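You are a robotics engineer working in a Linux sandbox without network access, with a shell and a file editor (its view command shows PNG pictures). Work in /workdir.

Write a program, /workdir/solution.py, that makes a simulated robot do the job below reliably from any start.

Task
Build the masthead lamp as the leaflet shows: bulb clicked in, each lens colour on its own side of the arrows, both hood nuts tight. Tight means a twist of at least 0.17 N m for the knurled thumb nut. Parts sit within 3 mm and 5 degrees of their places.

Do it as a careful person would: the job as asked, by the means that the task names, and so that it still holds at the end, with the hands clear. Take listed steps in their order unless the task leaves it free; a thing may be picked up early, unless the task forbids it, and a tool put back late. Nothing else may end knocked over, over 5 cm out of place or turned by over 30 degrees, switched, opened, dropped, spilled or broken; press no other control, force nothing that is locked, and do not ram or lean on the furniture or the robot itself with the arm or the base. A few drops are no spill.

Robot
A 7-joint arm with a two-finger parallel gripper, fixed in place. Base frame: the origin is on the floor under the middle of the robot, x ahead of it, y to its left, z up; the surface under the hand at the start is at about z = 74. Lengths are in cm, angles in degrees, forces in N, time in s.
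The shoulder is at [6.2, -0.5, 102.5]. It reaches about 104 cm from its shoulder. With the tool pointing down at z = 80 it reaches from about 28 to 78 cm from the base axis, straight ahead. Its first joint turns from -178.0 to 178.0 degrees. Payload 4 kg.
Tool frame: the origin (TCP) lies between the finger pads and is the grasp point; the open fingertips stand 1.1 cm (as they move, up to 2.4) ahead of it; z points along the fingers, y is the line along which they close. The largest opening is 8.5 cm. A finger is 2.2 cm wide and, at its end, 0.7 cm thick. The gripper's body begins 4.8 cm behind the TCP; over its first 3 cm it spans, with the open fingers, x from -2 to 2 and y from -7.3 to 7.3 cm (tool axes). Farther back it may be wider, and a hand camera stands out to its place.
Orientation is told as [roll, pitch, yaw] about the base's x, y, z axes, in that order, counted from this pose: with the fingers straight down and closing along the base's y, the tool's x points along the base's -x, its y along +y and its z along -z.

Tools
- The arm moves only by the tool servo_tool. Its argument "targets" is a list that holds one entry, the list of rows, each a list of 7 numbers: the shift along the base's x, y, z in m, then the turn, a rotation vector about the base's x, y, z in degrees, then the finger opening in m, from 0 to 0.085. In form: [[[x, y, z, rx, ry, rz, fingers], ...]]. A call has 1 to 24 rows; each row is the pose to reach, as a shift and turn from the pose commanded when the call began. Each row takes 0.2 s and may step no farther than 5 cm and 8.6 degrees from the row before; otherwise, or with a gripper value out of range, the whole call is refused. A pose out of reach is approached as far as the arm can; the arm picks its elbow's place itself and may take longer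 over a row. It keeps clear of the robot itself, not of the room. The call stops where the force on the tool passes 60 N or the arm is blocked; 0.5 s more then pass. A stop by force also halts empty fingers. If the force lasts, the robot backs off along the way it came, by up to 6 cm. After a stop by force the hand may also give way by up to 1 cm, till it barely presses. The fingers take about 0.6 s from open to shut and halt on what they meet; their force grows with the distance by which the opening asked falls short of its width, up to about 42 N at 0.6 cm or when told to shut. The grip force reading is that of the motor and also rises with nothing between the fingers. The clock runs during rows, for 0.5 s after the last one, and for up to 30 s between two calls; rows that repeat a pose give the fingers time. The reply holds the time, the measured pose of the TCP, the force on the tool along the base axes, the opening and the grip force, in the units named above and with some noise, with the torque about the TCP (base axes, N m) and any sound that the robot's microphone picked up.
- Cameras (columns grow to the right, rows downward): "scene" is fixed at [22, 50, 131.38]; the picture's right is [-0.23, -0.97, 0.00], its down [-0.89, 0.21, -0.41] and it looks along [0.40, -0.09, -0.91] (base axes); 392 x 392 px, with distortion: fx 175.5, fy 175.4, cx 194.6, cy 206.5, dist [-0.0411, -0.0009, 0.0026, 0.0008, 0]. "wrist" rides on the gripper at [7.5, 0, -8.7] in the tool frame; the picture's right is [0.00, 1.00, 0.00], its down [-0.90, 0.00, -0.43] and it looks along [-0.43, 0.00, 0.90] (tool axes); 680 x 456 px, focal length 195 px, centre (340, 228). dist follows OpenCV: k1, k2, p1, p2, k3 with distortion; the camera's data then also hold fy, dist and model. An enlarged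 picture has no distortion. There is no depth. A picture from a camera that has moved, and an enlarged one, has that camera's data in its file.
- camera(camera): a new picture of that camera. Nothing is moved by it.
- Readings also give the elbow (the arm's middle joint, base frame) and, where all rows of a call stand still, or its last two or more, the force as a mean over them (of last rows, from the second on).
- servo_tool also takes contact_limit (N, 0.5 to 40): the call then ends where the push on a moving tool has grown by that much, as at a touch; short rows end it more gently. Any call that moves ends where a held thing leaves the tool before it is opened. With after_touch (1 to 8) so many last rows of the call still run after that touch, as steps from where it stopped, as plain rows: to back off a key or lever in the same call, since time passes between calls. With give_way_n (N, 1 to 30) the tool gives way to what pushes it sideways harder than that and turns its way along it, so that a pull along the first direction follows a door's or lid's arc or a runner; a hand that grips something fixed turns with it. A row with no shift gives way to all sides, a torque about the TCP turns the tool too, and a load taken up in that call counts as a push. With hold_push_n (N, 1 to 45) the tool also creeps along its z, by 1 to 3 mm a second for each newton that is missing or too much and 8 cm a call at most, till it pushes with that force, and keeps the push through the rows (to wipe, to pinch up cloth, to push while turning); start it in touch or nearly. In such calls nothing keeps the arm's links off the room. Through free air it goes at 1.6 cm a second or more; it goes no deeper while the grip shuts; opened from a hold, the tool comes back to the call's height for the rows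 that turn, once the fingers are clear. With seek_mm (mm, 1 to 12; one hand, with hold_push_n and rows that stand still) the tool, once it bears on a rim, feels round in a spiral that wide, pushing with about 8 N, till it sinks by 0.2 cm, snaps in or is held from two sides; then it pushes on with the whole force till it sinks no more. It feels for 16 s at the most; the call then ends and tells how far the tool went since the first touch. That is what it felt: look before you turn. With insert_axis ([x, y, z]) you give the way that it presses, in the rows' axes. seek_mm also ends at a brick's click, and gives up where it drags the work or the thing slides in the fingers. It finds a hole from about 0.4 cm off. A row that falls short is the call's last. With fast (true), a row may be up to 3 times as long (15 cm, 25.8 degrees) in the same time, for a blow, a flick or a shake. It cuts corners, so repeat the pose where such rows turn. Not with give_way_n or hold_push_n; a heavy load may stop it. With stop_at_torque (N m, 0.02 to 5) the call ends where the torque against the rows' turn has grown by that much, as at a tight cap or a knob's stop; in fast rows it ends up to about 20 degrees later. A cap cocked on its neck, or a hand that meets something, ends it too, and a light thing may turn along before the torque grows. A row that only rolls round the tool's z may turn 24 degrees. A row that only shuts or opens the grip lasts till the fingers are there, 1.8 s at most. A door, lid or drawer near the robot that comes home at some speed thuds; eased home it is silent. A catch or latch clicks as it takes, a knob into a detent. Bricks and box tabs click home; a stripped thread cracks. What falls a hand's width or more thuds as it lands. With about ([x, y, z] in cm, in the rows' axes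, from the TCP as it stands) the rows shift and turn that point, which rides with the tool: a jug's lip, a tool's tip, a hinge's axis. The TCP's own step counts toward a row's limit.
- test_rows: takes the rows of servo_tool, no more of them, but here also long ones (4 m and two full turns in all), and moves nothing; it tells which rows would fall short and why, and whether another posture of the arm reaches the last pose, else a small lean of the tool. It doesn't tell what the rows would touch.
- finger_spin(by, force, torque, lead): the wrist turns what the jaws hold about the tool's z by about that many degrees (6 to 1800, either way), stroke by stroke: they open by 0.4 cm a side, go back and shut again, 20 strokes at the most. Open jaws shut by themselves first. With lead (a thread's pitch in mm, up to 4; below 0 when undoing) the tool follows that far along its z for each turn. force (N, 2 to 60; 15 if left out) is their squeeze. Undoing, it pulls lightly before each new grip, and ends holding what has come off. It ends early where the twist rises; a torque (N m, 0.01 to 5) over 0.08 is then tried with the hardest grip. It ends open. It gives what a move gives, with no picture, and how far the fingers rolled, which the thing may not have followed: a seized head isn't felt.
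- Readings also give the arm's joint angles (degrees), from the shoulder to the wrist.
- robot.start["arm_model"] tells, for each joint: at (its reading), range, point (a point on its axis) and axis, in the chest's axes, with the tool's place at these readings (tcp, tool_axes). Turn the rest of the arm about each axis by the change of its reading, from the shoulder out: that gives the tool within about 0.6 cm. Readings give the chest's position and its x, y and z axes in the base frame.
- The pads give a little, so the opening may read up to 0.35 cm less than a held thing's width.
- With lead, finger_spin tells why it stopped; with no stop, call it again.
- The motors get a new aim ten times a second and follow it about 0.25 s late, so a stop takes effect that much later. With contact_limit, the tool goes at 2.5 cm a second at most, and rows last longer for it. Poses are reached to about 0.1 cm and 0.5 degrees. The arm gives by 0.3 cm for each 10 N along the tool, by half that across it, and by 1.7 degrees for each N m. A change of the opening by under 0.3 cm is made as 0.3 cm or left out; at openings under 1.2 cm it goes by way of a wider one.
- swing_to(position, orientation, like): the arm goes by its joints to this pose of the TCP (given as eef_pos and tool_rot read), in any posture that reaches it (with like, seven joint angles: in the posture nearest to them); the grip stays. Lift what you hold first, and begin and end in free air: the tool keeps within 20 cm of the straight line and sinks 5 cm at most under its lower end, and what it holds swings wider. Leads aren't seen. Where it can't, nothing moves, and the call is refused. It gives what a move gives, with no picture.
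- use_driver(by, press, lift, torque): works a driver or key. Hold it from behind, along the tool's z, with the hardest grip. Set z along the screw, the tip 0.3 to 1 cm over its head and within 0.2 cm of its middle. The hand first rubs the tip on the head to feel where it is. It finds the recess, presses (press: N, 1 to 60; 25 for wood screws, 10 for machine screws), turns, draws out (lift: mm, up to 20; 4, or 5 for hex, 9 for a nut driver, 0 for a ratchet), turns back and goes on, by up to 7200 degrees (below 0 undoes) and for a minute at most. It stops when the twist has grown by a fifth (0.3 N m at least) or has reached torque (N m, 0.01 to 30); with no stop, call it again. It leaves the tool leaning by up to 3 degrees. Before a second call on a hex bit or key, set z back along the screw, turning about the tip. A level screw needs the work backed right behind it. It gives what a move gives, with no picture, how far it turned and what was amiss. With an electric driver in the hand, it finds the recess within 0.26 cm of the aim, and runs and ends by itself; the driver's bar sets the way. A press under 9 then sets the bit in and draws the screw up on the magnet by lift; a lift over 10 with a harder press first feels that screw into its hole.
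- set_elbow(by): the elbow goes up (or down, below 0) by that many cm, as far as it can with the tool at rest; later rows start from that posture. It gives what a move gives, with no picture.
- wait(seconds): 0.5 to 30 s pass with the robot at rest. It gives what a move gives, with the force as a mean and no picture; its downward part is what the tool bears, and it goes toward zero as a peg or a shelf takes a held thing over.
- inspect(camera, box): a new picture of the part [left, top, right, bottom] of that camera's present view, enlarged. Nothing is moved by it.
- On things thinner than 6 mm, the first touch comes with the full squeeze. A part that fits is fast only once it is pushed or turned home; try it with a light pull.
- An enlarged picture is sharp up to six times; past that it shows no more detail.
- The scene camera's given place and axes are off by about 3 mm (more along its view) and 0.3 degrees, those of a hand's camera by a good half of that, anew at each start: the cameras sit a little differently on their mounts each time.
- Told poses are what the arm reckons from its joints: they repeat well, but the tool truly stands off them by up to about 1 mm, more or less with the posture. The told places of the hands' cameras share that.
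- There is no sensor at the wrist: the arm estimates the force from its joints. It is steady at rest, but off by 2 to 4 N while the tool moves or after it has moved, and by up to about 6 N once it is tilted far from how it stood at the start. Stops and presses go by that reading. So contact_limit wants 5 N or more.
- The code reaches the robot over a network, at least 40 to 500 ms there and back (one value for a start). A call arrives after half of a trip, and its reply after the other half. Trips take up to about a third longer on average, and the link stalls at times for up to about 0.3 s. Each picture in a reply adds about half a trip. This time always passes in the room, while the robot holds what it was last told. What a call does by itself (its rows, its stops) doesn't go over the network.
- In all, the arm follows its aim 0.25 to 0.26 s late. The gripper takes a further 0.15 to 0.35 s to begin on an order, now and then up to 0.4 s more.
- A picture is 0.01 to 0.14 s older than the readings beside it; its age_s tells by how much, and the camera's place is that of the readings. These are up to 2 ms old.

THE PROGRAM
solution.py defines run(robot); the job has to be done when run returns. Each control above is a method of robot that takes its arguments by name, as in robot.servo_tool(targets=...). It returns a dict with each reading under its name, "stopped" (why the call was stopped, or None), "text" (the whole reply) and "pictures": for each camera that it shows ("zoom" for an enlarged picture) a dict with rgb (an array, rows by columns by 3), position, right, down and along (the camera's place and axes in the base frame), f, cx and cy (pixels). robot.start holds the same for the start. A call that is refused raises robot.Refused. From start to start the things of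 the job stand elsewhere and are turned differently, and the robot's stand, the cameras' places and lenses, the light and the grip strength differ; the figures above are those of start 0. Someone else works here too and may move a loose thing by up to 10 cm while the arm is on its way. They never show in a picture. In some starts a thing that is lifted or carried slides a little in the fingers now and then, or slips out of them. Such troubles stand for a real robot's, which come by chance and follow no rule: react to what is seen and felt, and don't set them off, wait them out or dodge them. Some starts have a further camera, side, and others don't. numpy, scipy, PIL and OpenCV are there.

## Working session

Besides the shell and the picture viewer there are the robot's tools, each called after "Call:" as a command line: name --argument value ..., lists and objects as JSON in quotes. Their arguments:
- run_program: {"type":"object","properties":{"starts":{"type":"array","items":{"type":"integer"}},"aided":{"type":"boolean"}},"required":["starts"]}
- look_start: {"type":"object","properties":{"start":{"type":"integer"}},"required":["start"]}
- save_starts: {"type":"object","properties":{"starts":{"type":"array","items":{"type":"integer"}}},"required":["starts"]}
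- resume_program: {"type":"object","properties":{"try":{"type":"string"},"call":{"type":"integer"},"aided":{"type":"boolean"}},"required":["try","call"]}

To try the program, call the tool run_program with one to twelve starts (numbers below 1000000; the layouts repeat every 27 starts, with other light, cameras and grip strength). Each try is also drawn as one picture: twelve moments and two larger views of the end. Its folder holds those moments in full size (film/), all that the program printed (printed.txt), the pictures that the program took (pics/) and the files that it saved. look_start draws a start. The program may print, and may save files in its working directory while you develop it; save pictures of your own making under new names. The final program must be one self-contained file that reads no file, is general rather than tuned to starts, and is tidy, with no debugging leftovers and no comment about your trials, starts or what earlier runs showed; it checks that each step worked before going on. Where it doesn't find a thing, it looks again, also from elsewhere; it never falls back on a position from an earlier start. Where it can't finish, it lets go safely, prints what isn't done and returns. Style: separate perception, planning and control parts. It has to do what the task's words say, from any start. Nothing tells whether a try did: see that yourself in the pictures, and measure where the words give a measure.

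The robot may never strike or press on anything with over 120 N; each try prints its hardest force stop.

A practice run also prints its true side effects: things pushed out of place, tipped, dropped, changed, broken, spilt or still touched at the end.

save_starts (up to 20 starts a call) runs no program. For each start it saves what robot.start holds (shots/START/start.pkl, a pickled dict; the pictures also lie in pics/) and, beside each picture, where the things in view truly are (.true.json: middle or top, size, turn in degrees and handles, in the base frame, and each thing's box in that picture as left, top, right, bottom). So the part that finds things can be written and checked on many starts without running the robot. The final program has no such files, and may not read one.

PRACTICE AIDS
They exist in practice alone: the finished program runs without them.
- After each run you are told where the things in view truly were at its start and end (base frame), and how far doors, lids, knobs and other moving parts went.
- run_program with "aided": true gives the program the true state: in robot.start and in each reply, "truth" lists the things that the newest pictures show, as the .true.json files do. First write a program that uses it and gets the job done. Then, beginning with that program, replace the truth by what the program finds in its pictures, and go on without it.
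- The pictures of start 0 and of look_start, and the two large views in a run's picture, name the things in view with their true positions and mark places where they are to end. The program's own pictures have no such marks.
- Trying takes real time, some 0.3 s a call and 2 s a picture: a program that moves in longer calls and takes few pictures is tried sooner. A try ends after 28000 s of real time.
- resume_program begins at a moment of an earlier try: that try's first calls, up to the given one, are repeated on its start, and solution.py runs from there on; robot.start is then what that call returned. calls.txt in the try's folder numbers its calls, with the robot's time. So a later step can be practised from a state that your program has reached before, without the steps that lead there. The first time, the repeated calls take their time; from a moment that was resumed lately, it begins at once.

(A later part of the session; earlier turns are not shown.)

```bash
cd /workdir && cat build.py exp/debug.py resume.py sub.py lg.py core.py m.py; ls runs | tail -20
```

```text
import sys,glob
# usage: build.py [extra files]
parts=[open(f).read().rstrip('\n')+'\n' for f in sorted(glob.glob('/workdir/src/*.py'))+sys.argv[1:]]
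open('/workdir/solution.py','w').write('\n\n'.join(parts))
compile(open('/workdir/solution.py').read(),'solution.py','exec')
# ---- development only
import pickle as _pk, time as _tm, os as _os, sys as _sys
np.set_printoptions(precision=2,suppress=True,linewidth=170)
_S=dict(n=0,b=None,calls=0,depth=0,truth={})
_log=open('log.txt','a') if _os.path.basename(_os.getcwd())!='workdir' else None
def _p(*a):
    b=_S['b']; t=b.arm.reading['t'] if b and hasattr(b,'arm') else 0
    line=f"[{_S['calls']} {t:.0f}s] "+' '*_S['depth']+' '.join(str(x) for x in a)
    with open('log.txt','a') as f: f.write(line+'\n')
def _ov(v,items):
    im=np.ascontiguousarray(v.rgb[:,:,::-1]).copy()
    cols=[(255,0,255),(0,255,255),(255,255,0),(0,255,0),(0,128,255),(255,128,0),(255,255,255),(0,0,255)]
    for k,(shape,pose) in enumerate(items):
        E=shape.edges(pose.local(v.camera.p))
        if not len(E): continue
        P=pose.apply(E[:,:3]); P=P[v.sees(P,[(shape,pose)])]
        for u in v.project(P): cv2.circle(im,tuple((u*16).astype(int)),16,cols[k%8],-1,cv2.LINE_AA,4)
    return im
def _save(tag,views,items):
    for v in views:
        _S['n']+=1; name=f"o{_S['n']:03d}_{tag}"
        cv2.imwrite(name+'.jpg',_ov(v,items),[1,88])
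        _pk.dump(dict(tool=(v.tool.p,v.tool.R),cam=(v.camera.p,v.camera.R),f=v.focal,c=v.centre,rgb=cv2.imencode('.png',v.rgb)[1],w=v.opening,items=[(_nm(s),p.p,p.R) for s,p in items]),open(name+'.pkl','wb'))
def _nm(s): return next((k for k,v in globals().items() if v is s and k.isupper()),'?')
def _fmt(a):
    if isinstance(a,Part): return a.name
    if isinstance(a,Shape): return _nm(a)
    if isinstance(a,Grasp): return f'G(tilt {angle_between(a.tool.R[:,2],-Z):.0f} cost {a.cost:.1f} op {a.opening:.1f})'
    if isinstance(a,Pose):
        b=_S['b']; a=b.bench.lamp.inverse()@a if b.bench else a
        return f'P({a.p} {heading(a.R[:,0]) if abs(a.R[2,0])<.7 else heading(a.R[:,2]):.1f} tilt {angle_between(a.R[:,2],Z):.1f})'
    if isinstance(a,(list,dict)): return f'[{len(a)}]'
    if isinstance(a,(float,np.floating)): return f'{a:.2f}'
    return str(a)[:40]
_top=[0]
def _wrapfit(name):
    g=globals()[name]
    def h(*a,**k):
        _top[0]+=1
        try: r=g(*a,**k)
        finally: _top[0]-=1
        if _top[0]==0:
            if name=='find_part':
                _p('find',a[0].name,r and (f'{r.support:.2f}/{r.count}',_fmt(r.pose)))
                if len(a[1])==1: _save('find',a[1],[(a[0].shape,r.pose)] if r else [])
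                else: _S['sv']=a[1]
            elif name=='calibrate': _p('calib',r[0].p-TOLD_MOUNT.p,f'{r[1].support:.2f}',r[1].pose.p,heading(r[1].pose.R[:,0]))
            elif name in('find_lamp',): _p('lamp',r and r.p)
            else:
                T=a[2][0].tool; d=r.pose.apply(a[0].middle)-a[1].apply(a[0].middle)
                _p(name,_nm(a[0]),f'{r.support:.2f}/{r.count}','d(tool)',d@T.R,turn_vector(r.pose.R@a[1].R.T)@T.R)
                _save(_sys._getframe(1).f_code.co_name,a[2],[(a[0],r.pose)])
        return r
    globals()[name]=h
for _n in ('refine','search','find_part','calibrate','find_lamp'): _wrapfit(_n)
def _T(p): return p and (p.p,p.R)
def _dump(b):
    _pk.dump(dict(mount=_T(b.camera.mount),lamp=_T(b.bench.lamp),grey=b.grey,aim=_T(b.arm.aim),opening=b.arm.opening,parts=[(_T(p.pose),p.fitted,_T(p.seat)) for p in b.parts],held=b.held and b.parts.index(b.held),grip=_T(b.grip),grasp=b.grasp and (_T(b.grasp.tool),*b.grasp[1:]),taken=_T(b.taken_from)),open(f"state{_S['calls']:03d}.pkl",'wb'))
def _wrapm(cls,name):
    g=getattr(cls,name)
    def h(self,*a,**k):
        if cls is Builder: _S['b']=self
        t0=_tm.process_time()
        if cls is Builder: _p(name,*map(_fmt,a))
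        if cls is Builder and name.startswith(('fit_','start_nut','tighten','click','recover','seek')) and self.bench: _dump(self)
        _S['depth']+=1
        try: r=g(self,*a,**k)
        except Mishap as e:
            if not getattr(e,'seen',0): e.seen=1; _p('MISHAP',e); print(_S['calls'],end=' ')
            raise
        finally: _S['depth']-=1
        if name=='survey': _save('survey',_S['sv'],[(p.shape,p.pose) for p in self.parts if p.pose])
        if cls is Bench: _p(name,'->',r and [_fmt(x) for x in r],f'{_tm.process_time()-t0:.1f}s') if _sys._getframe(1).f_code.co_name!='detour' else None
        elif r is not None and name not in('fetch','refit'): _p(' =>',_fmt(r))
        return r
    setattr(cls,name,h)
for _n,_f in list(vars(Builder).items()):
    if callable(_f) and not isinstance(_f,staticmethod) and _n not in ('__init__','look_at','travel','build','cleared','rise','holding','feel_grip','attempt','persist','steps'): _wrapm(Builder,_n)
for _n in ('choose','detour'): _wrapm(Bench,_n)
class _Robot:
    def __init__(s,r): s._r=r; s.start=r.start; s.Refused=r.Refused
    def __getattr__(s,name):
        g=getattr(s._r,name)
        def h(**k):
            try: r=g(**k)
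            except s.Refused as e: _p('REFUSED',name,e); raise
            _S['calls']+=1
            extra=[l for l in r['text'].split('\n') if not l.startswith(('t:','eef_pos','tool_rot','ft_force','wrist_torque','grip_','joint','elbow','chest','mean force','picture','truth'))]
            opts={a:b for a,b in k.items() if a not in('targets','box','camera','position','orientation','like')}
            if name not in('inspect','camera') and (extra or opts or r.get('stopped')):
                L=_S['b'].bench.lamp if _S['b'] and _S['b'].bench else Pose()
                _p('  >',name,opts,'at',L.local(r['eef_pos']),'F',r['ft_force'],'w',r['grip_width'],'|',' ; '.join(extra).replace('; the commanded pose now lies on the row\'s line, as far along as the tool got','').replace('the force on the tool changed by as much as was asked','touch'))
            return r
        return h
_run=run
def run(robot):
    _run(_Robot(robot))
# usage: resume.py RUN CALL 'python code using b'   -> builds solution.py that resumes from that state
import sys,pickle,base64,subprocess,re
run,call,code=sys.argv[1],int(sys.argv[2]),sys.argv[3]
st=pickle.load(open(f'runs/{run}/state{call:03d}.pkl','rb'))
n=int(run.split('start')[1])
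s0=pickle.load(open(f'shots/{n%27}/start.pkl','rb'))
w=dict(s0['pictures']['wrist']); w['rgb']=None
st['start']={k:s0[k] for k in ('arm_model','chest position','chest axes')}; st['wrist']=w
open('exp/_resume.py','w').write(f'''
import base64 as _b64
def _run(robot):
    st=_pk.loads(_b64.b64decode({base64.b64encode(pickle.dumps(st))!r}))
    robot.start=dict(robot.start); 
    for k,v in st['start'].items(): robot.start.setdefault(k,v)
    if 'wrist' not in robot.start.get('pictures',{{}}):
        robot.start['pictures']=dict(wrist=dict(st['wrist'],rgb=np.zeros((456,680,3),np.uint8)))
    _S['calls']={call}
    b=Builder(robot); _S['b']=b
    b.camera.mount=Pose(*st['mount']); b.bench=Bench(b.model,Pose(*st['lamp']),b.parts); b.grey=st['grey']
    b.arm.aim=Pose(*st['aim']) if st['aim'] else b.arm.pose; b.arm.opening=st['opening']
    for p,(pose,fitted,*seat) in zip(b.parts,st['parts']): p.pose=pose and Pose(*pose); p.fitted=fitted; p.seat=Pose(*seat[0]) if seat and seat[0] else None
    if st.get('held') is not None: b.held=b.parts[st['held']]
    if st.get('grip'): b.grip=Pose(*st['grip']); b.grasp=Grasp(Pose(*st['grasp'][0]),*st['grasp'][1:]); b.taken_from=Pose(*st['taken'])
    def onward(k,n=99):
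        steps=b.steps()[k:k+n]; b.steps=lambda: steps; print('undone',b.build())
    try:
'''+''.join('        '+l+'\n' for l in code.split('\n'))+'''    except Mishap as m: print('Not done:',m)
''')
subprocess.run(['python3','build.py','exp/debug.py','exp/_resume.py'])
def sub(f,a,b):
    f='/workdir/src/'+f if not f.startswith(('/','exp')) else f
    s=open(f).read(); assert s.count(a)==1,(f,a,s.count(a)); open(f,'w').write(s.replace(a,b))
import sys,re
# compact log view
for f in sys.argv[1:]:
    print('==',f)
    for l in open(f'runs/{f}/log.txt'):
        l=l.rstrip()
        if re.search(r"servo_tool \{'contact_limit': 7\}.*\| $|servo_tool \{'contact_limit': 7\}.*\|$|=> True|=> False|\] +(check_grip|release|refit|still_there|neighbours_moved|bring|fetch|insert|feel_towards|confirm|seen_near)\b|> wait",l): continue
        l=l.replace("servo_tool {'contact_limit': 7}",'touch').replace(' tilt 0.0','').replace('out of reach, approached as far as the arm can','oor').replace("'force': 15, ",'').replace('the twist at the wrist rose to the torque asked for','TORQUE')
        print(re.sub(r' +',' ',l)[:170])
import pickle, sys, glob, json, time, os
for f in sorted(glob.glob('/workdir/src/*.py')): exec(compile(open(f).read(),f,'exec'))
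np.set_printoptions(precision=2,suppress=True,linewidth=170)
NOMINAL=Pose([7.5,0,-8.7],Rotation.from_matrix(np.array([[0,1,0],[-0.9027,0,-0.4302],[-0.4302,0,0.9027]]).T).as_matrix())
def truth(s):
    T={}
    for f in glob.glob(f'/workdir/shots/{s}/pics/*.true.json'):
        for t in json.load(open(f))['things']: T[(t['name'],tuple(t['centre']))]=t
    return list(T.values())
def lamp_of(T):
    b=[t for t in T if 'base' in t['name']]
    return Pose([*b[0]['centre'][:2],b[0]['foot_top_z'][0]],turn(Z,b[0]['yaw']-90)) if b else None
def overlay(v,items,S=1,hand=True):
    im=cv2.resize(np.ascontiguousarray(v.rgb[:,:,::-1]),None,fx=S,fy=S,interpolation=cv2.INTER_CUBIC)
    cols=[(255,0,255),(0,255,255),(255,255,0),(0,255,0),(0,128,255),(255,128,0),(255,255,255),(0,0,255)]
    for k,(shape,pose) in enumerate(items):
        E=shape.edges(pose.local(v.camera.p)); P=pose.apply(E[:,:3]); P=P[v.sees(P,[(shape,pose)],hand)]
        for u in v.project(P): cv2.circle(im,tuple((((u+.5)*S-.5)*16).astype(int)),12,cols[k%8],-1,cv2.LINE_AA,4)
    return im
def grid(ims,cols,name='/workdir/v/a.jpg'):
    ims=list(ims); ims=ims+[ims[0]*0]*(-len(ims)%cols)
    cv2.imwrite(name,np.vstack([np.hstack(ims[i:i+cols]) for i in range(0,len(ims),cols)]),[1,92])
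def load(f):
    d=pickle.load(open(f,'rb'))
    v=View(dict(position=[0,0,0],right=X,down=Y,along=Z,f=d['f'],cx=d['c'][0]+.5,cy=d['c'][1]+.5,rgb=cv2.imdecode(d['rgb'],1)),TOLD_MOUNT,d['w'])
    v.tool=Pose(*d['tool']); v.camera=Pose(*d['cam'])
    return v,[(globals().get(n),Pose(p,R)) for n,p,R in d['items']]
import sys, cv2, numpy as np
# usage: m.py out cols [-r] [-s scale] files...
a=sys.argv[1:]; out=a.pop(0); cols=int(a.pop(0)); rot=False; sc=1
while a[0].startswith('-'):
    f=a.pop(0)
    if f=='-r': rot=True
    if f=='-s': sc=float(a.pop(0))
ims=[]
for f in a:
    im=cv2.imread(f)
    if im is None: continue
    if rot: im=cv2.rotate(im,cv2.ROTATE_180)
    if sc!=1: im=cv2.resize(im,None,fx=sc,fy=sc,interpolation=cv2.INTER_CUBIC if sc>1 else cv2.INTER_AREA)
    cv2.putText(im,'/'.join(f.split('/')[-2:])[-40:],(4,14),0,0.45,(0,255,255),1)
    ims.append(im)
H=max(i.shape[0] for i in ims); W=max(i.shape[1] for i in ims)
rows=(len(ims)+cols-1)//cols
M=np.zeros((rows*H,cols*W,3),np.uint8)
for k,i in enumerate(ims): M[k//cols*H:k//cols*H+i.shape[0],k%cols*W:k%cols*W+i.shape[1]]=i
cv2.imwrite(out,M,[cv2.IMWRITE_JPEG_QUALITY,92])
010_start7
011_start16
012_start16
013_start16
014_start16
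015_start16
016_start16
017_start16
018_start16
019_start0
019_start7
020_start0
021_start0
021_start7
022_start16
022_start19
022_start22
022_start26
022_start3
022_start6
```

```bash
cd /workdir && sed -n 55,100p runs/022_start3/calls.txt | cut -c1-200; grep -n "click_bulb" runs/022_start3/log.txt | head; 
```

```text
55 139.1 s servo_tool
56 141.2 s servo_tool
57 142.9 s servo_tool
58 145.4 s servo_tool
59 145.9 s inspect
60 147.9 s servo_tool
61 149.8 s servo_tool
62 152.1 s servo_tool
63 153.2 s servo_tool
64 154.4 s servo_tool
65 155.6 s servo_tool
66 156.7 s servo_tool
67 157.8 s servo_tool
68 158.9 s servo_tool
69 160.0 s servo_tool
70 161.1 s servo_tool
71 162.3 s servo_tool
72 163.4 s servo_tool
73 164.5 s servo_tool
74 166.2 s servo_tool
75 167.6 s wait
76 169.5 s servo_tool
77 170.8 s servo_tool
78 172.7 s servo_tool
79 175.3 s servo_tool
80 176.5 s servo_tool
81 177.6 s servo_tool
82 178.7 s servo_tool
83 179.8 s servo_tool
84 180.9 s servo_tool
85 182.1 s servo_tool
86 183.2 s servo_tool
87 184.3 s servo_tool
88 185.4 s servo_tool
89 186.5 s servo_tool
90 187.6 s servo_tool
91 189.3 s servo_tool
92 190.7 s wait
93 192.6 s servo_tool
94 193.9 s servo_tool
95 195.8 s servo_tool
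96 198.0 s servo_tool
97 199.1 s servo_tool
98 200.2 s servo_tool
99 201.4 s servo_tool
100 202.5 s servo_tool
75:[59 145s] click_bulb_in
80:[76 170s] click_bulb_in
85:[93 193s] click_bulb_in
90:[110 216s] click_bulb_in
95:[124 235s] click_bulb_in
100:[141 258s] click_bulb_in
```

```bash
cd /workdir && python3 resume.py 022_start3 59 'arm,bulb=b.arm,b.bulb
L=b.bench.lamp
arm.set_fingers(0.0)
top = Pose(bulb.pose.p + Z * (BULB_LENGTH + fingertip(0.0)), tool_axes(heading(arm.aim.R[:, 0])))
arm.go(top.raised(1.0), step=1.0)
arm.move(top.raised(-0.5), step=0.25, contact_limit=TOUCH)
def show(tag):
    r=arm.reading
    print(tag,L.local(r["eef_pos"]),np.array(r["tool_rot"]),"F",r["ft_force"],"T",r["wrist_torque"],r.get("heard"),r["stopped"])
print(L.local(top.p),L.local(bulb.pose.p),arm.reading["joint angles"])
show("touch")
for i in range(18):
    arm.reading=robot.servo_tool(targets=[[[0,0,-0.002,0,0,0,0.0]]])
    show(i)
    if arm.reading["stopped"] or arm.reading.get("heard") or arm.reading["ft_force"][2]>55: break
arm.reading=robot.servo_tool(targets=[[[0,0,0.01*k,0,0,0,0.0] for k in range(1,6)]])
show("up")'
```

```text
(no output)
```

Call:
resume_program --try "022_start3" --call 59

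```text
start 3: the program ran to its end; ended at 174 s after 22 calls; force stops 0; side effects: none; picture: runs/023_start3/film.png
truly, at the start (base frame, cm): red sector lens middle [65.5, 30.0, 78.2], turned 155.0 degrees; green sector lens middle [10.8, 68.4, 78.2], turned 84.0 degrees; white sector lens middle [17.8, 73.8, 78.2], turned -142.0 degrees; lamp hood middle [52.2, 23.5, 76.8], turned 130.0 degrees; masthead bulb middle [41.0, 32.1, 76.2], turned 131.0 degrees; knurled thumb nut middle [22.2, 65.5, 75.9], turned 173.0 degrees; knurled thumb nut middle [8.0, 60.0, 75.9], turned 115.0 degrees
truly, at the end (base frame, cm): green sector lens middle [10.8, 68.5, 78.2], turned 84.0 degrees; white sector lens middle [17.8, 73.8, 78.2], turned -142.0 degrees; lamp hood middle [52.2, 23.5, 76.8], turned 130.0 degrees; masthead bulb middle [41.4, 48.5, 82.2], turned -16.0 degrees; knurled thumb nut middle [22.2, 65.5, 75.9], turned 173.0 degrees; knurled thumb nut middle [8.0, 60.1, 75.9], turned 115.0 degrees; masthead lamp base middle [41.4, 48.5, 81.1], turned -45.0 degrees; lamp work board middle [39.2, 46.4, 75.1], turned -45.0 degrees; masthead lamp leaflet middle [63.3, 66.7, 87.3], turned -46.0 degrees
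[ 0.    0.   11.87] [0.   0.   4.85] [53.0, 48.1, -1.4, 65.6, 0.9, 66.3, 50.7]
touch [-0.07  0.03 11.89] [ -0.1   0.1 -75. ] F [-1.3, -3.2, 7.2] T [0.33, -0.19, -0.02] None None
0 [-0.06  0.02 11.88] [  0.    0.2 -75. ] F [-0.8, -3.3, 9.8] T [0.34, -0.18, -0.01] None None
1 [-0.11  0.03 11.88] [ -0.1   0.1 -75. ] F [-2.0, -4.4, 13.7] T [0.2, -0.13, -0.04] None None
2 [-0.1   0.03 11.88] [  0.    0.2 -75. ] F [-1.7, -4.7, 16.2] T [0.18, -0.1, -0.02] None None
3 [-0.11  0.03 11.88] [  0.1   0.2 -75.1] F [-2.1, -5.5, 19.0] T [0.16, -0.1, -0.03] None None
4 [-0.13  0.03 11.87] [  0.1   0.2 -75.1] F [-2.4, -5.9, 21.6] T [0.11, -0.08, -0.01] None None
5 [-0.19  0.06 11.82] [  0.1   0.2 -75.1] F [-2.5, -6.3, 24.3] T [0.1, -0.07, -0.02] None None
6 [-0.29  0.09 11.8 ] [  0.3   0.3 -75.1] F [-1.6, -6.2, 26.5] T [0.08, -0.06, -0.03] None None
7 [-0.32  0.11 11.79] [  0.4   0.4 -75.1] F [-1.4, -6.1, 29.2] T [0.05, -0.06, -0.03] None None
8 [-0.33  0.1  11.79] [  0.4   0.4 -75.1] F [-2.3, -7.1, 31.9] T [0.01, -0.07, 0.0] None None
9 [-0.34  0.1  11.79] [  0.5   0.4 -75.1] F [-2.8, -8.0, 34.8] T [-0.03, -0.04, -0.01] None None
10 [-0.34  0.09 11.78] [  0.5   0.3 -75.1] F [-3.2, -8.7, 36.7] T [-0.03, 0.01, -0.02] None None
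11 [-0.34  0.09 11.78] [  0.5   0.3 -75.1] F [-3.8, -9.3, 39.5] T [-0.07, 0.0, -0.01] None None
12 [-0.35  0.08 11.78] [  0.5   0.3 -75.1] F [-4.4, -10.4, 42.3] T [-0.09, 0.04, 0.0] None None
13 [-0.35  0.08 11.77] [  0.5   0.4 -75. ] F [-5.3, -10.1, 45.1] T [-0.14, 0.05, 0.0] None None
14 [-0.35  0.08 11.77] [  0.7   0.5 -75. ] F [-4.9, -9.9, 47.4] T [-0.14, 0.02, -0.01] None None
15 [-0.34  0.08 11.77] [  0.5   0.4 -75.1] F [-6.3, -12.9, 50.8] T [-0.23, 0.06, 0.0] None None
16 [-0.34  0.08 11.77] [  0.7   0.5 -75.1] F [-5.6, -12.5, 53.8] T [-0.15, 0.16, -0.02] None None
17 [-0.34  0.08 11.76] [  0.7   0.6 -75.1] F [-6.3, -13.2, 56.9] T [-0.22, 0.15, -0.02] None None
up [-0.01  0.03 12.75] [ -0.3   0.1 -75. ] F [-0.6, -0.3, -0.9] T [0.43, -0.23, -0.01] snap None
```

```bash
cd /workdir && python3 resume.py 022_start3 59 'arm,bulb=b.arm,b.bulb
L=b.bench.lamp
arm.set_fingers(0.0)
top = Pose(bulb.pose.p + Z * (BULB_LENGTH + fingertip(0.0)), tool_axes(heading(arm.aim.R[:, 0])))
arm.go(top.raised(1.0), step=1.0)
arm.move(top.raised(-0.5), step=0.25, contact_limit=TOUCH)
def show(tag):
    r=arm.reading
    print(tag,L.local(r["eef_pos"]),np.array(r["tool_rot"]),"F",r["ft_force"],"T",r["wrist_torque"],r.get("heard"),r["stopped"])
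show("touch")
for i in range(18):
    F=np.array(arm.reading["ft_force"]); e=(top.p-arm.pose.p)
    d=0.015*F+0.5*e
    arm.reading=robot.servo_tool(targets=[[[d[0]/100,d[1]/100,-0.002,0,0,0,0.0]]])
    show(i)
    if arm.reading["stopped"] or arm.reading.get("heard") or arm.reading["ft_force"][2]>55: break
arm.reading=robot.servo_tool(targets=[[[0,0,0.01*k,0,0,0,0.0] for k in range(1,6)]])
show("up")'
```

```text
(no output)
```

Call:
resume_program --try "022_start3" --call 59

```text
start 3: the program ran to its end; ended at 169 s after 17 calls; force stops 0; side effects: none; picture: runs/024_start3/film.png
truly, at the start (base frame, cm): red sector lens middle [65.5, 30.0, 78.2], turned 155.0 degrees; green sector lens middle [10.8, 68.4, 78.2], turned 84.0 degrees; white sector lens middle [17.8, 73.8, 78.2], turned -142.0 degrees; lamp hood middle [52.2, 23.5, 76.8], turned 130.0 degrees; masthead bulb middle [41.0, 32.1, 76.2], turned 131.0 degrees; knurled thumb nut middle [22.2, 65.5, 75.9], turned 173.0 degrees; knurled thumb nut middle [8.0, 60.0, 75.9], turned 115.0 degrees
truly, at the end (base frame, cm): red sector lens middle [65.5, 30.0, 78.2], turned 155.0 degrees; green sector lens middle [10.8, 68.4, 78.2], turned 84.0 degrees; white sector lens middle [17.8, 73.8, 78.2], turned -142.0 degrees; lamp hood middle [52.2, 23.5, 76.8], turned 130.0 degrees; masthead bulb middle [41.4, 48.5, 82.2], turned -15.0 degrees; knurled thumb nut middle [22.2, 65.5, 75.9], turned 173.0 degrees; knurled thumb nut middle [8.0, 60.0, 75.9], turned 115.0 degrees; masthead lamp base middle [41.4, 48.5, 81.1], turned -45.0 degrees; lamp work board middle [39.2, 46.3, 75.1], turned -45.0 degrees; masthead lamp leaflet middle [63.3, 66.7, 87.3], turned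 -46.0 degrees
touch [-0.04  0.01 11.87] [  0.    0.1 -75. ] F [0.3, -1.9, 1.1] T [0.49, -0.23, 0.09] None stopped in row 7: the force on the tool changed by as much as was asked; the commanded pose now lies on the row's line, as far along as the tool got
0 [-0.03  0.05 11.86] [  0.1   0.2 -74.9] F [0.3, -1.2, 2.5] T [0.43, -0.14, 0.02] None None
1 [-0.    0.02 11.86] [  0.2   0.2 -75. ] F [0.6, -1.7, 3.6] T [0.48, -0.14, 0.0] None None
2 [-0.04  0.04 11.86] [  0.2   0.3 -74.9] F [-0.6, -1.8, 6.3] T [0.4, 0.0, 0.02] None None
3 [-0.02  0.04 11.85] [  0.3   0.4 -75. ] F [-0.4, -1.9, 8.9] T [0.4, -0.01, -0.01] None None
4 [-0.01  0.03 11.85] [  0.5   0.4 -75. ] F [0.1, -1.5, 11.3] T [0.34, 0.02, 0.0] None None
5 [-0.02  0.03 11.85] [  0.5   0.5 -75. ] F [-0.3, -2.2, 14.2] T [0.3, 0.01, 0.02] None None
6 [-0.03  0.03 11.84] [  0.6   0.5 -75. ] F [-0.8, -2.9, 17.1] T [0.27, 0.05, 0.0] None None
7 [-0.02  0.03 11.84] [  0.7   0.5 -75. ] F [-0.7, -3.3, 19.6] T [0.26, 0.03, -0.01] None None
8 [-0.03  0.03 11.84] [  0.7   0.5 -75. ] F [-1.0, -4.0, 22.5] T [0.21, 0.02, 0.0] None None
9 [ 0.    0.04 11.83] [  0.9   0.7 -75. ] F [-0.9, -3.0, 26.4] T [0.27, 0.03, 0.01] None None
10 [ 0.    0.04 11.83] [  0.9   0.8 -75. ] F [-1.2, -3.4, 29.3] T [0.29, 0.08, 0.0] None None
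11 [ 0.01  0.05 11.82] [  1.1   0.9 -75. ] F [0.0, -3.4, 32.2] T [0.34, 0.12, 0.04] None None
12 [ 0.1   0.01 11.75] [  1.1   0.7 -75. ] F [-2.1, -5.8, 33.3] T [0.42, -0.11, 0.15] snap None
up [ 0.51  0.14 14.27] [  0.1   0.2 -75. ] F [0.4, -1.5, -0.3] T [0.21, -0.09, 0.03] None None
```

```bash
cd /workdir && python3 lg.py 022_start22 | sed -n 1,95p
```

```text
== 022_start22
[0 0s] get_ready
[0 0s] find_bench
[4 10s] lamp [52.11 45.03 75.23]
[4 10s] calibrate_camera
[16 29s] calib [-0.1 -0.11 0.06] 0.77 [52. 44.93 75.11] -134.98562756533195
[16 29s] survey
[22 40s] find hood ('0.78/393', 'P([ 7.74 31.21 0. ] -9.3)')
[22 40s] find red lens ('0.81/146', 'P([-5.3 33.4 0. ] -70.0)')
[22 40s] find green lens ('0.87/215', 'P([ 14.32 -30.67 0. ] 7.1)')
[22 40s] find white lens ('0.78/218', 'P([ 3.47 -14.67 0. ] -48.4)')
[22 40s] find bulb ('0.71/510', 'P([13.92 8.08 1.08] -122.3 tilt 90.0)')
[22 40s] find nut ('0.78/346', 'P([14.06 -5.59 0. ] 3.3)')
[22 40s] find nut ('0.74/281', 'P([ 17.65 -16.51 0. ] -5.7)')
[22 40s] fit_bulb
[22 40s] choose -> None 0.1s
[22 40s] detour -> ['G(tilt 90 cost 0.0 op 3.5)', 'P([12.5 11.22 1.05] -77.3 tilt 90.0)'] 0.2s
[24 57s] find bulb ('0.83/185', 'P([14.01 8.11 1.08] -123.2 tilt 90.0)')
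[25 57s] refine NUT 0.74/45 d(tool) [-0.04 0.05 -0. ] [-0. 0. 0.]
[25 57s] take bulb G(tilt 90 cost 0.0 op 3.5)
[29 66s] refine BULB 0.87/175 d(tool) [-0. -0.02 -0. ] [-0. -0. 0.6]
[30 68s] set_down P([12.5 11.22 1.05] -77.3 tilt 90.0)
[33 74s] search BULB 0.88/132 d(tool) [-0.02 0.02 0.09] [0. 0.13 0.35]
[36 79s] > touch at [13.19 8.29 2.53] F [0.5, -0.5, 0.7] w 2.09 | stopped in row 11: touch
[36 82s] => -0.03
[38 87s] choose -> ['G(tilt 45 cost 0.0 op 3.5)', 'P([ 9. 16. 0.] 120.0)'] 0.1s
[40 90s] find bulb ('0.85/168', 'P([12.59 11.32 1.08] -77.3 tilt 90.0)')
[41 90s] refine HOOD 0.73/194 d(tool) [0.03 0.01 0.03] [ 0.29 0. -0.3 ]
[41 90s] refine NUT 0.00/0 d(tool) [0. 0. 0.] [0. 0. 0.]
[41 90s] take bulb G(tilt 45 cost 0.0 op 3.5)
[45 98s] refine BULB 0.87/160 d(tool) [-0.02 -0.01 -0.02] [-0.11 0. 0.11]
[50 110s] search BULB 0.85/111 d(tool) [ 0.02 -0.01 -0.1 ] [ 0.02 -0.4 0.19]
[53 114s] refine RING 0.91/83 d(tool) [-0.07 0.03 0.06] [0. 0. 0.]
[54 116s] => -0.04
[55 116s] > touch at [ 9.71 14.8 5.44] F [0.6, 0.4, -0.7] w 2.09 | stopped in row 5: touch
[55 117s] => 0.82
[58 120s] search BULB 0.84/112 d(tool) [ 0.01 -0. -0.01] [-0.03 0.3 0.25]
[61 124s] refine RING 0.92/82 d(tool) [-0.04 0.03 0.04] [-0. -0. -0.]
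[62 126s] => -0.00
[63 126s] > touch at [ 9.73 14.79 5.48] F [0.5, 1.4, -1.6] w 2.09 | stopped in row 5: touch
[63 128s] => 0.87
[66 131s] search BULB 0.82/112 d(tool) [-0. 0. 0.01] [-0.01 -0.06 -0.1 ]
[69 135s] refine RING 0.92/82 d(tool) [-0.05 -0.03 0.05] [0. 0. 0.]
[70 136s] => -0.05
[71 136s] > touch at [ 9.74 14.8 5.44] F [0.6, 0.0, 0.1] w 2.09 | stopped in row 5: touch
[71 138s] => 0.82
[71 138s] MISHAP the bulb did not go into its place
[71 138s] recover
[72 139s] set_down P([12.59 11.32 1.08] -77.3 tilt 90.0)
[76 148s] search BULB 0.89/112 d(tool) [-0.01 -0.01 0.03] [0.01 0.12 0.1 ]
[79 154s] > touch at [13.6 6.77 2.68] F [1.5, 1.3, 0.7] w 2.09 | stopped in row 10: touch
[79 156s] => 0.09
[81 161s] fit_bulb
[81 161s] choose -> ['G(tilt 45 cost 0.0 op 3.5)', 'P([ 9. 16. 0.] 120.0)'] 0.1s
[83 162s] find bulb ('0.86/162', 'P([12.56 11.33 1.08] -77.1 tilt 90.0)')
[84 162s] refine HOOD 0.74/194 d(tool) [0.02 0.02 0.02] [ 0.42 0. -0.42]
[84 162s] refine NUT 0.00/0 d(tool) [0. 0. 0.] [0. 0. 0.]
[84 162s] take bulb G(tilt 45 cost 0.0 op 3.5)
[88 171s] refine BULB 0.88/160 d(tool) [-0. -0.01 -0. ] [-0.17 0. 0.18]
[93 182s] search BULB 0.87/114 d(tool) [ 0.11 -0.02 -0.16] [ 0.14 -0.43 -0.52]
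[96 186s] refine RING 0.92/82 d(tool) [-0.04 0.03 0.04] [-0. 0. -0.]
[97 188s] => 0.01
[98 188s] > touch at [ 9.75 14.84 5.37] F [-0.3, 0.9, -1.3] w 2.05 | stopped in row 5: touch
[98 190s] => 0.80
[101 192s] search BULB 0.90/111 d(tool) [ 0. 0. -0.01] [-0.03 0.02 0.28]
[104 197s] refine RING 0.93/82 d(tool) [-0.04 0.01 0.04] [0. 0. 0.]
[105 198s] => -0.06
[106 198s] > touch at [ 9.69 14.85 5.41] F [0.3, -1.0, 0.7] w 2.05 | stopped in row 5: touch
[106 200s] => 0.85
[109 203s] search BULB 0.88/111 d(tool) [-0. 0. 0.] [-0.02 0.09 0.11]
[112 207s] refine RING 0.92/83 d(tool) [-0.07 0.01 0.07] [ 0. -0. 0.]
[113 209s] => -0.10
[114 209s] > touch at [ 9.79 14.81 4.63] F [0.2, 1.1, 1.8] w 2.05 | stopped in row 6: touch
[114 211s] => 0.07
[116 214s] choose -> ['G(tilt 0 cost 0.0 op 3.4)', 'P([0. 0. 4.85] 75.0)'] 1.4s
[119 224s] find bulb ('0.76/137', 'P([ 9.01 16.18 0. ] -140.5)')
[120 224s] refine HOOD 0.76/196 d(tool) [-0.04 0.02 -0. ] [ 0. 0. -0.01]
[120 224s] take bulb G(tilt 0 cost 0.0 op 3.4)
[123 229s] refine BULB 0.83/132 d(tool) [-0.01 -0.06 0. ] [0. 0. 0.]
[127 236s] search BULB 0.84/83 d(tool) [-0.08 0. 0.15] [ 0.94 1.56 -0.09]
[130 241s] refine LAMP 0.74/246 d(tool) [-0.01 -0.01 0. ] [ 0. -0. 0.05]
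[131 243s] => 0.02
[132 244s] => -0.16
[135 248s] search BULB 0.85/136 d(tool) [ 0.18 -0.02 -0.48] [ 0.12 -1.95 -0.02]
[135 248s] => P([-0.08 0.08 5.33] 75.0 tilt 2.0)
[135 248s] click_bulb_in
[138 251s] > touch at [ 0. -0.06 11.91] F [0.4, -0.5, 0.6] w 0.0 | stopped in row 7: touch
[147 260s] > servo_tool {} at [-0.08 -0.12 11.78] F [-3.5, -3.1, 22.3] w 0.0 | heard: snap
[148 263s] fit_lens red lens 56.25
[148 263s] choose -> ['G(tilt 10 cost 0.8 op 2.4)', 'P([0. 0. 3.96] 56.2)'] 0.3s
[151 269s] find red lens ('0.88/88', 'P([-5.24 33.38 0. ] -69.9)')
[152 269s] refine HOOD 0.78/131 d(tool) [ 0.05 0.04 -0.01] [0.02 0. 0.13]
[152 269s] take red lens G(tilt 10 cost 0.8 op 2.4)
[155 273s] refine SIDE_LENS 0.89/80 d(tool) [-0.01 0. 0. ] [0.01 0. 0.06]
[159 281s] search SIDE_LENS 0.85/60 d(tool) [-0.02 -0. 0.03] [ 0.63 0.25 -1.26]
```

```bash
cd /workdir && for r in 021_start0 021_start7 022_start16 022_start19 022_start26 022_start3 022_start6; do echo == $r; python3 lg.py $r | awk '/fit_bulb/{f=1} /click_bulb/{f=0} f' | grep -E "search BULB|refine RING|refine LAMP|=> [-0-9]|MISHAP|choose" | cut -c1-150; done
```

```text
== 021_start0
[22 40s] choose -> ['G(tilt 45 cost 0.0 op 3.5)', 'P([ 9. 16. 0.] 120.0)'] 0.3s
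[33 71s] search BULB 0.87/121 d(tool) [-0.01 -0.01 0.06] [0.03 0.13 0.13]
[36 75s] refine RING 0.93/83 d(tool) [ 0.04 0. -0.04] [-0. 0. -0.]
[37 77s] => -0.03
[38 79s] => -0.03
[40 83s] choose -> ['G(tilt 0 cost 0.0 op 3.4)', 'P([0. 0. 4.7] 75.0)'] 1.5s
[51 105s] search BULB 0.80/85 d(tool) [ 0.09 -0.06 0.01] [ 0.09 0.38 -0.22]
[54 110s] refine LAMP 0.74/246 d(tool) [-0.01 0. 0. ] [0. 0. 0.04]
[55 112s] => -0.03
[56 114s] => 0.10
[59 118s] search BULB 0.81/130 d(tool) [ 0.09 -0.01 -0.41] [-0.14 0.44 0. ]
[59 118s] MISHAP the bulb does not sit in its place
[60 119s] choose -> ['G(tilt 0 cost 0.0 op 3.4)', 'P([0. 0. 4.7] 75.0)'] 0.6s
[62 121s] search BULB 0.82/131 d(tool) [-0. 0.01 -0.07] [-0.14 -0.05 -0.01]
[70 131s] search BULB 0.84/86 d(tool) [-0.01 0.04 0.27] [ 0.46 -0.96 -0.04]
[73 136s] refine LAMP 0.77/230 d(tool) [-0.03 0.02 -0. ] [-0. -0. 0.02]
[74 138s] => 0.04
[75 140s] => 0.23
[78 144s] search BULB 0.81/135 d(tool) [ 0.08 0.01 -0.38] [-0.11 0.58 0.01]
[78 144s] MISHAP the bulb does not sit in its place
[79 146s] choose -> ['G(tilt 0 cost 0.0 op 3.4)', 'P([0. 0. 4.7] 75.0)'] 0.6s
[81 147s] search BULB 0.82/130 d(tool) [ 0.2 0.03 -0.53] [-0.14 -2.95 0.01]
[89 158s] search BULB 0.82/93 d(tool) [-0.13 0. 0.65] [ 0.38 1.25 -0.03]
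[92 162s] refine LAMP 0.76/247 d(tool) [-0.01 -0. 0. ] [ 0. -0. 0.06]
[93 164s] => -0.05
[94 166s] => 0.29
[97 170s] search BULB 0.79/131 d(tool) [ 0.07 0.04 -0.35] [-0.26 0.62 0.01]
[97 170s] MISHAP the bulb does not sit in its place
[98 172s] choose -> ['G(tilt 0 cost 0.0 op 3.4)', 'P([0. 0. 4.7] 75.0)'] 0.7s
[100 173s] search BULB 0.83/130 d(tool) [ 0.07 0.01 -0.12] [ 0.06 -0.24 -0.01]
[108 184s] search BULB 0.81/84 d(tool) [-0.03 0.04 0.23] [ 0.61 -1.29 0.11]
[111 188s] refine LAMP 0.78/230 d(tool) [-0. 0. 0.] [-0. -0. 0.]
[112 191s] => -0.02
[113 193s] => 0.25
[116 196s] search BULB 0.81/136 d(tool) [ 0.05 0.02 -0.3 ] [0.18 0.69 0.01]
== 021_start7
[24 49s] choose -> None 0.0s
[35 85s] search BULB 0.92/134 d(tool) [-0.06 -0.03 0.09] [-0.04 -0.01 -0.69]
[38 94s] => -0.03
[40 99s] choose -> ['G(tilt 53 cost 1.6 op 3.5)', 'P([ 9. 16. 0.] -135.0)'] 0.2s
[51 126s] search BULB 0.88/109 d(tool) [ 0.01 0. -0.02] [-0.03 -0.27 0.52]
[54 130s] refine RING 0.88/80 d(tool) [-0.02 0.11 0.03] [-0. -0. -0.]
[55 132s] => -0.11
[56 135s] => -0.02
[58 138s] choose -> ['G(tilt 0 cost 0.0 op 3.4)', 'P([0. 0. 4.7] -165.0)'] 1.7s
[69 161s] search BULB 0.82/85 d(tool) [ 0.11 -0. 0.02] [ 0.06 0.65 -0.01]
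[72 166s] refine LAMP 0.75/247 d(tool) [-0.02 -0.01 0. ] [ 0. -0. 0.08]
[73 169s] => -0.08
[74 171s] => 0.13
[77 175s] search BULB 0.76/130 d(tool) [ 0.04 0.02 -0.33] [-1.12 0.62 -0. ]
[77 175s] MISHAP the bulb does not sit in its place
[78 176s] choose -> ['G(tilt 0 cost 0.0 op 3.4)', 'P([0. 0. 4.7] -165.0)'] 0.7s
[80 178s] search BULB 0.76/136 d(tool) [ 0.08 -0.04 -0.18] [ 1.4 -0.66 0. ]
[88 190s] search BULB 0.83/88 d(tool) [-0.06 0.06 0.32] [-0.62 -0.3 0.07]
[91 195s] refine LAMP 0.75/247 d(tool) [-0.02 0.01 -0. ] [-0. 0. 0.08]
[92 198s] => -0.01
[93 200s] => 0.21
[96 204s] search BULB 0.76/130 d(tool) [ 0.05 0.03 -0.34] [-0.97 0.59 -0. ]
[96 204s] MISHAP the bulb does not sit in its place
[97 206s] choose -> ['G(tilt 0 cost 0.0 op 3.4)', 'P([0. 0. 4.7] -165.0)'] 0.7s
[99 207s] search BULB 0.78/131 d(tool) [ 0.1 -0.02 -0.24] [ 0.71 -0.58 -0.01]
[107 219s] search BULB 0.81/89 d(tool) [-0.08 -0. 0.37] [ 0.53 -0.34 -0.03]
[110 225s] refine LAMP 0.75/247 d(tool) [-0. -0. -0.] [ 0. -0. 0.06]
[111 227s] => -0.07
[112 229s] => 0.21
[115 233s] search BULB 0.76/130 d(tool) [ 0.11 0.02 -0.27] [-1.3 0.65 -0.01]
== 022_start16
[23 42s] choose -> None 0.0s
[34 75s] search BULB 0.80/99 d(tool) [-0.09 0.01 0.03] [-0. -0.19 -0.2 ]
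[37 82s] => -0.07
[39 85s] choose -> ['G(tilt 53 cost 1.6 op 3.5)', 'P([ 9. 16. 0.] -45.0)'] 0.1s
[52 116s] search BULB 0.87/106 d(tool) [-0.01 0.01 0.1 ] [-0.02 0.99 -0.11]
[55 120s] refine RING 0.91/80 d(tool) [-0.05 -0.01 0.07] [ 0. -0. 0.]
[56 121s] => -0.01
[57 123s] => 0.01
[59 127s] choose -> ['G(tilt 0 cost 0.0 op 3.4)', 'P([0. 0. 4.85] -75.0)'] 1.1s
[69 144s] search BULB 0.84/83 d(tool) [-0.08 0.01 0.17] [-0.3 1.66 0.01]
[72 149s] refine LAMP 0.73/244 d(tool) [ 0. 0.01 -0. ] [0. 0. 0.07]
[73 151s] => 0.01
[74 153s] => -0.15
[77 157s] search BULB 0.84/132 d(tool) [ 0.18 -0.05 -0.48] [ 0.38 -2.08 -0.01]
== 022_start19
[23 42s] choose -> None 0.0s
[33 68s] search BULB 0.88/133 d(tool) [-0.05 -0.07 0.1 ] [ 0.12 -0.38 -0.12]
[36 77s] => -0.07
[38 81s] choose -> ['G(tilt 45 cost 0.0 op 3.5)', 'P([ 9. 16. 0.] 120.0)'] 0.1s
[49 104s] search BULB 0.89/117 d(tool) [ 0.05 0.01 -0.08] [-0.05 -0.63 -0.25]
[52 108s] refine RING 0.92/83 d(tool) [ 0.01 0.08 -0. ] [-0. 0. -0.]
[53 110s] => 0.01
[54 111s] => 0.01
[56 116s] choose -> ['G(tilt 0 cost 0.0 op 3.4)', 'P([0. 0. 4.85] 180.0)'] 1.6s
[67 136s] search BULB 0.86/80 d(tool) [-0.05 -0.06 0.06] [-0.41 1.05 -0.09]
[70 141s] refine LAMP 0.77/247 d(tool) [ 0.01 0.03 -0. ] [-0. -0. -0.04]
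[71 143s] => -0.00
[72 145s] => -0.12
[75 149s] search BULB 0.85/131 d(tool) [ 0.05 -0. 0.08] [ 0.91 0.58 -0.03]
== 022_start26
[25 40s] choose -> ['G(tilt 45 cost 0.0 op 3.5)', 'P([ 9. 16. 0.] 120.0)'] 0.3s
[37 79s] search BULB 0.84/115 d(tool) [ 0.04 -0.03 -0.07] [ 0.11 -0.32 -0.07]
[40 83s] refine RING 0.93/83 d(tool) [ 0.09 0.03 -0.09] [-0. 0. -0.]
[41 85s] => 0.06
[42 87s] => -0.00
[44 91s] choose -> ['G(tilt 0 cost 0.0 op 3.4)', 'P([0. 0. 4.85] 180.0)'] 1.2s
[55 112s] search BULB 0.83/83 d(tool) [-0.04 -0.02 0.1 ] [ 0.15 0.65 -0.01]
[58 117s] refine LAMP 0.78/246 d(tool) [ 0.03 0.02 -0. ] [-0. -0. -0.03]
[59 119s] => -0.04
[60 121s] => -0.12
[63 124s] search BULB 0.86/131 d(tool) [ 0.15 0.01 -0.33] [-0.01 -1.69 0.01]
== 022_start3
[23 50s] choose -> ['G(tilt 53 cost 1.6 op 3.5)', 'P([ 9. 16. 0.] -135.0)'] 0.4s
[34 92s] search BULB 0.92/103 d(tool) [ 0. 0. -0.02] [ 0. -0.64 -0.11]
[37 97s] refine RING 0.89/80 d(tool) [-0.03 -0.03 0.04] [ 0. -0. 0.]
[38 100s] => -0.06
[39 102s] => -0.01
[41 106s] choose -> ['G(tilt 0 cost 0.0 op 3.4)', 'P([0. 0. 4.85] -60.0)'] 1.7s
[51 130s] search BULB 0.84/82 d(tool) [-0.09 -0. 0.14] [-0.56 0.83 -0. ]
[54 136s] refine LAMP 0.81/250 d(tool) [-0. -0.01 0. ] [-0. -0. -0.01]
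[55 139s] => 0.06
[56 141s] => -0.12
[59 145s] search BULB 0.85/131 d(tool) [ 0.14 0.01 -0.27] [ 0.24 -1.31 0.01]
== 022_start6
[22 41s] choose -> None 0.2s
[33 74s] search BULB 0.90/133 d(tool) [-0.08 -0.05 0.07] [-0.82 -0.05 0.01]
[36 80s] => -0.01
[38 85s] choose -> ['G(tilt 45 cost 0.0 op 3.5)', 'P([ 9. 16. 0.] -30.0)'] 0.1s
[50 109s] search BULB 0.87/115 d(tool) [ 0.01 0.04 -0.06] [-0.09 -0.48 -0.55]
[53 113s] refine RING 0.93/83 d(tool) [ 0.01 0.12 -0.01] [0. 0. 0.]
[54 114s] => -0.05
[55 116s] => 0.01
[57 120s] choose -> ['G(tilt 0 cost 0.0 op 3.4)', 'P([0. 0. 4.85] -60.0)'] 1.8s
[67 137s] search BULB 0.79/77 d(tool) [ 0.33 -0.04 -0.52] [ 0.52 -8.26 0.16]
[70 142s] refine LAMP 0.75/214 d(tool) [-0.01 0. -0. ] [-0.01 -0. 0.04]
[71 144s] => -0.06
[72 146s] => 0.84
[75 149s] search BULB 0.80/74 d(tool) [ 0.06 -0.01 -0.09] [-0.34 -1.01 -0.49]
[78 154s] refine LAMP 0.75/211 d(tool) [0. 0.01 0. ] [ 0. 0. -0.]
[79 156s] => 0.01
[80 157s] => 0.99
[83 160s] search BULB 0.81/76 d(tool) [ 0. -0. -0.01] [0.17 0.05 0.17]
[86 165s] refine LAMP 0.75/209 d(tool) [0.01 0.02 0. ] [-0.01 -0. 0.03]
[87 167s] => -0.09
[88 168s] => 0.99
[88 168s] MISHAP the bulb did not go into its place
[92 175s] search BULB 0.80/76 d(tool) [-0.01 -0.01 0. ] [ 0.31 -0.09 0.2 ]
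[95 181s] => 0.75
[97 184s] choose -> ['G(tilt 0 cost 0.0 op 3.4)', 'P([0. 0. 4.85] -60.0)'] 1.5s
[107 199s] search BULB 0.79/79 d(tool) [-0.06 -0.03 0.05] [ 0.03 -0.29 -0.05]
[110 204s] refine LAMP 0.74/244 d(tool) [-0.01 0.03 0. ] [ 0. 0. -0.03]
[111 206s] => 0.07
[112 208s] => -0.04
[115 211s] search BULB 0.87/131 d(tool) [ 0.19 0. -0.4 ] [-0. -1.79 0. ]
```

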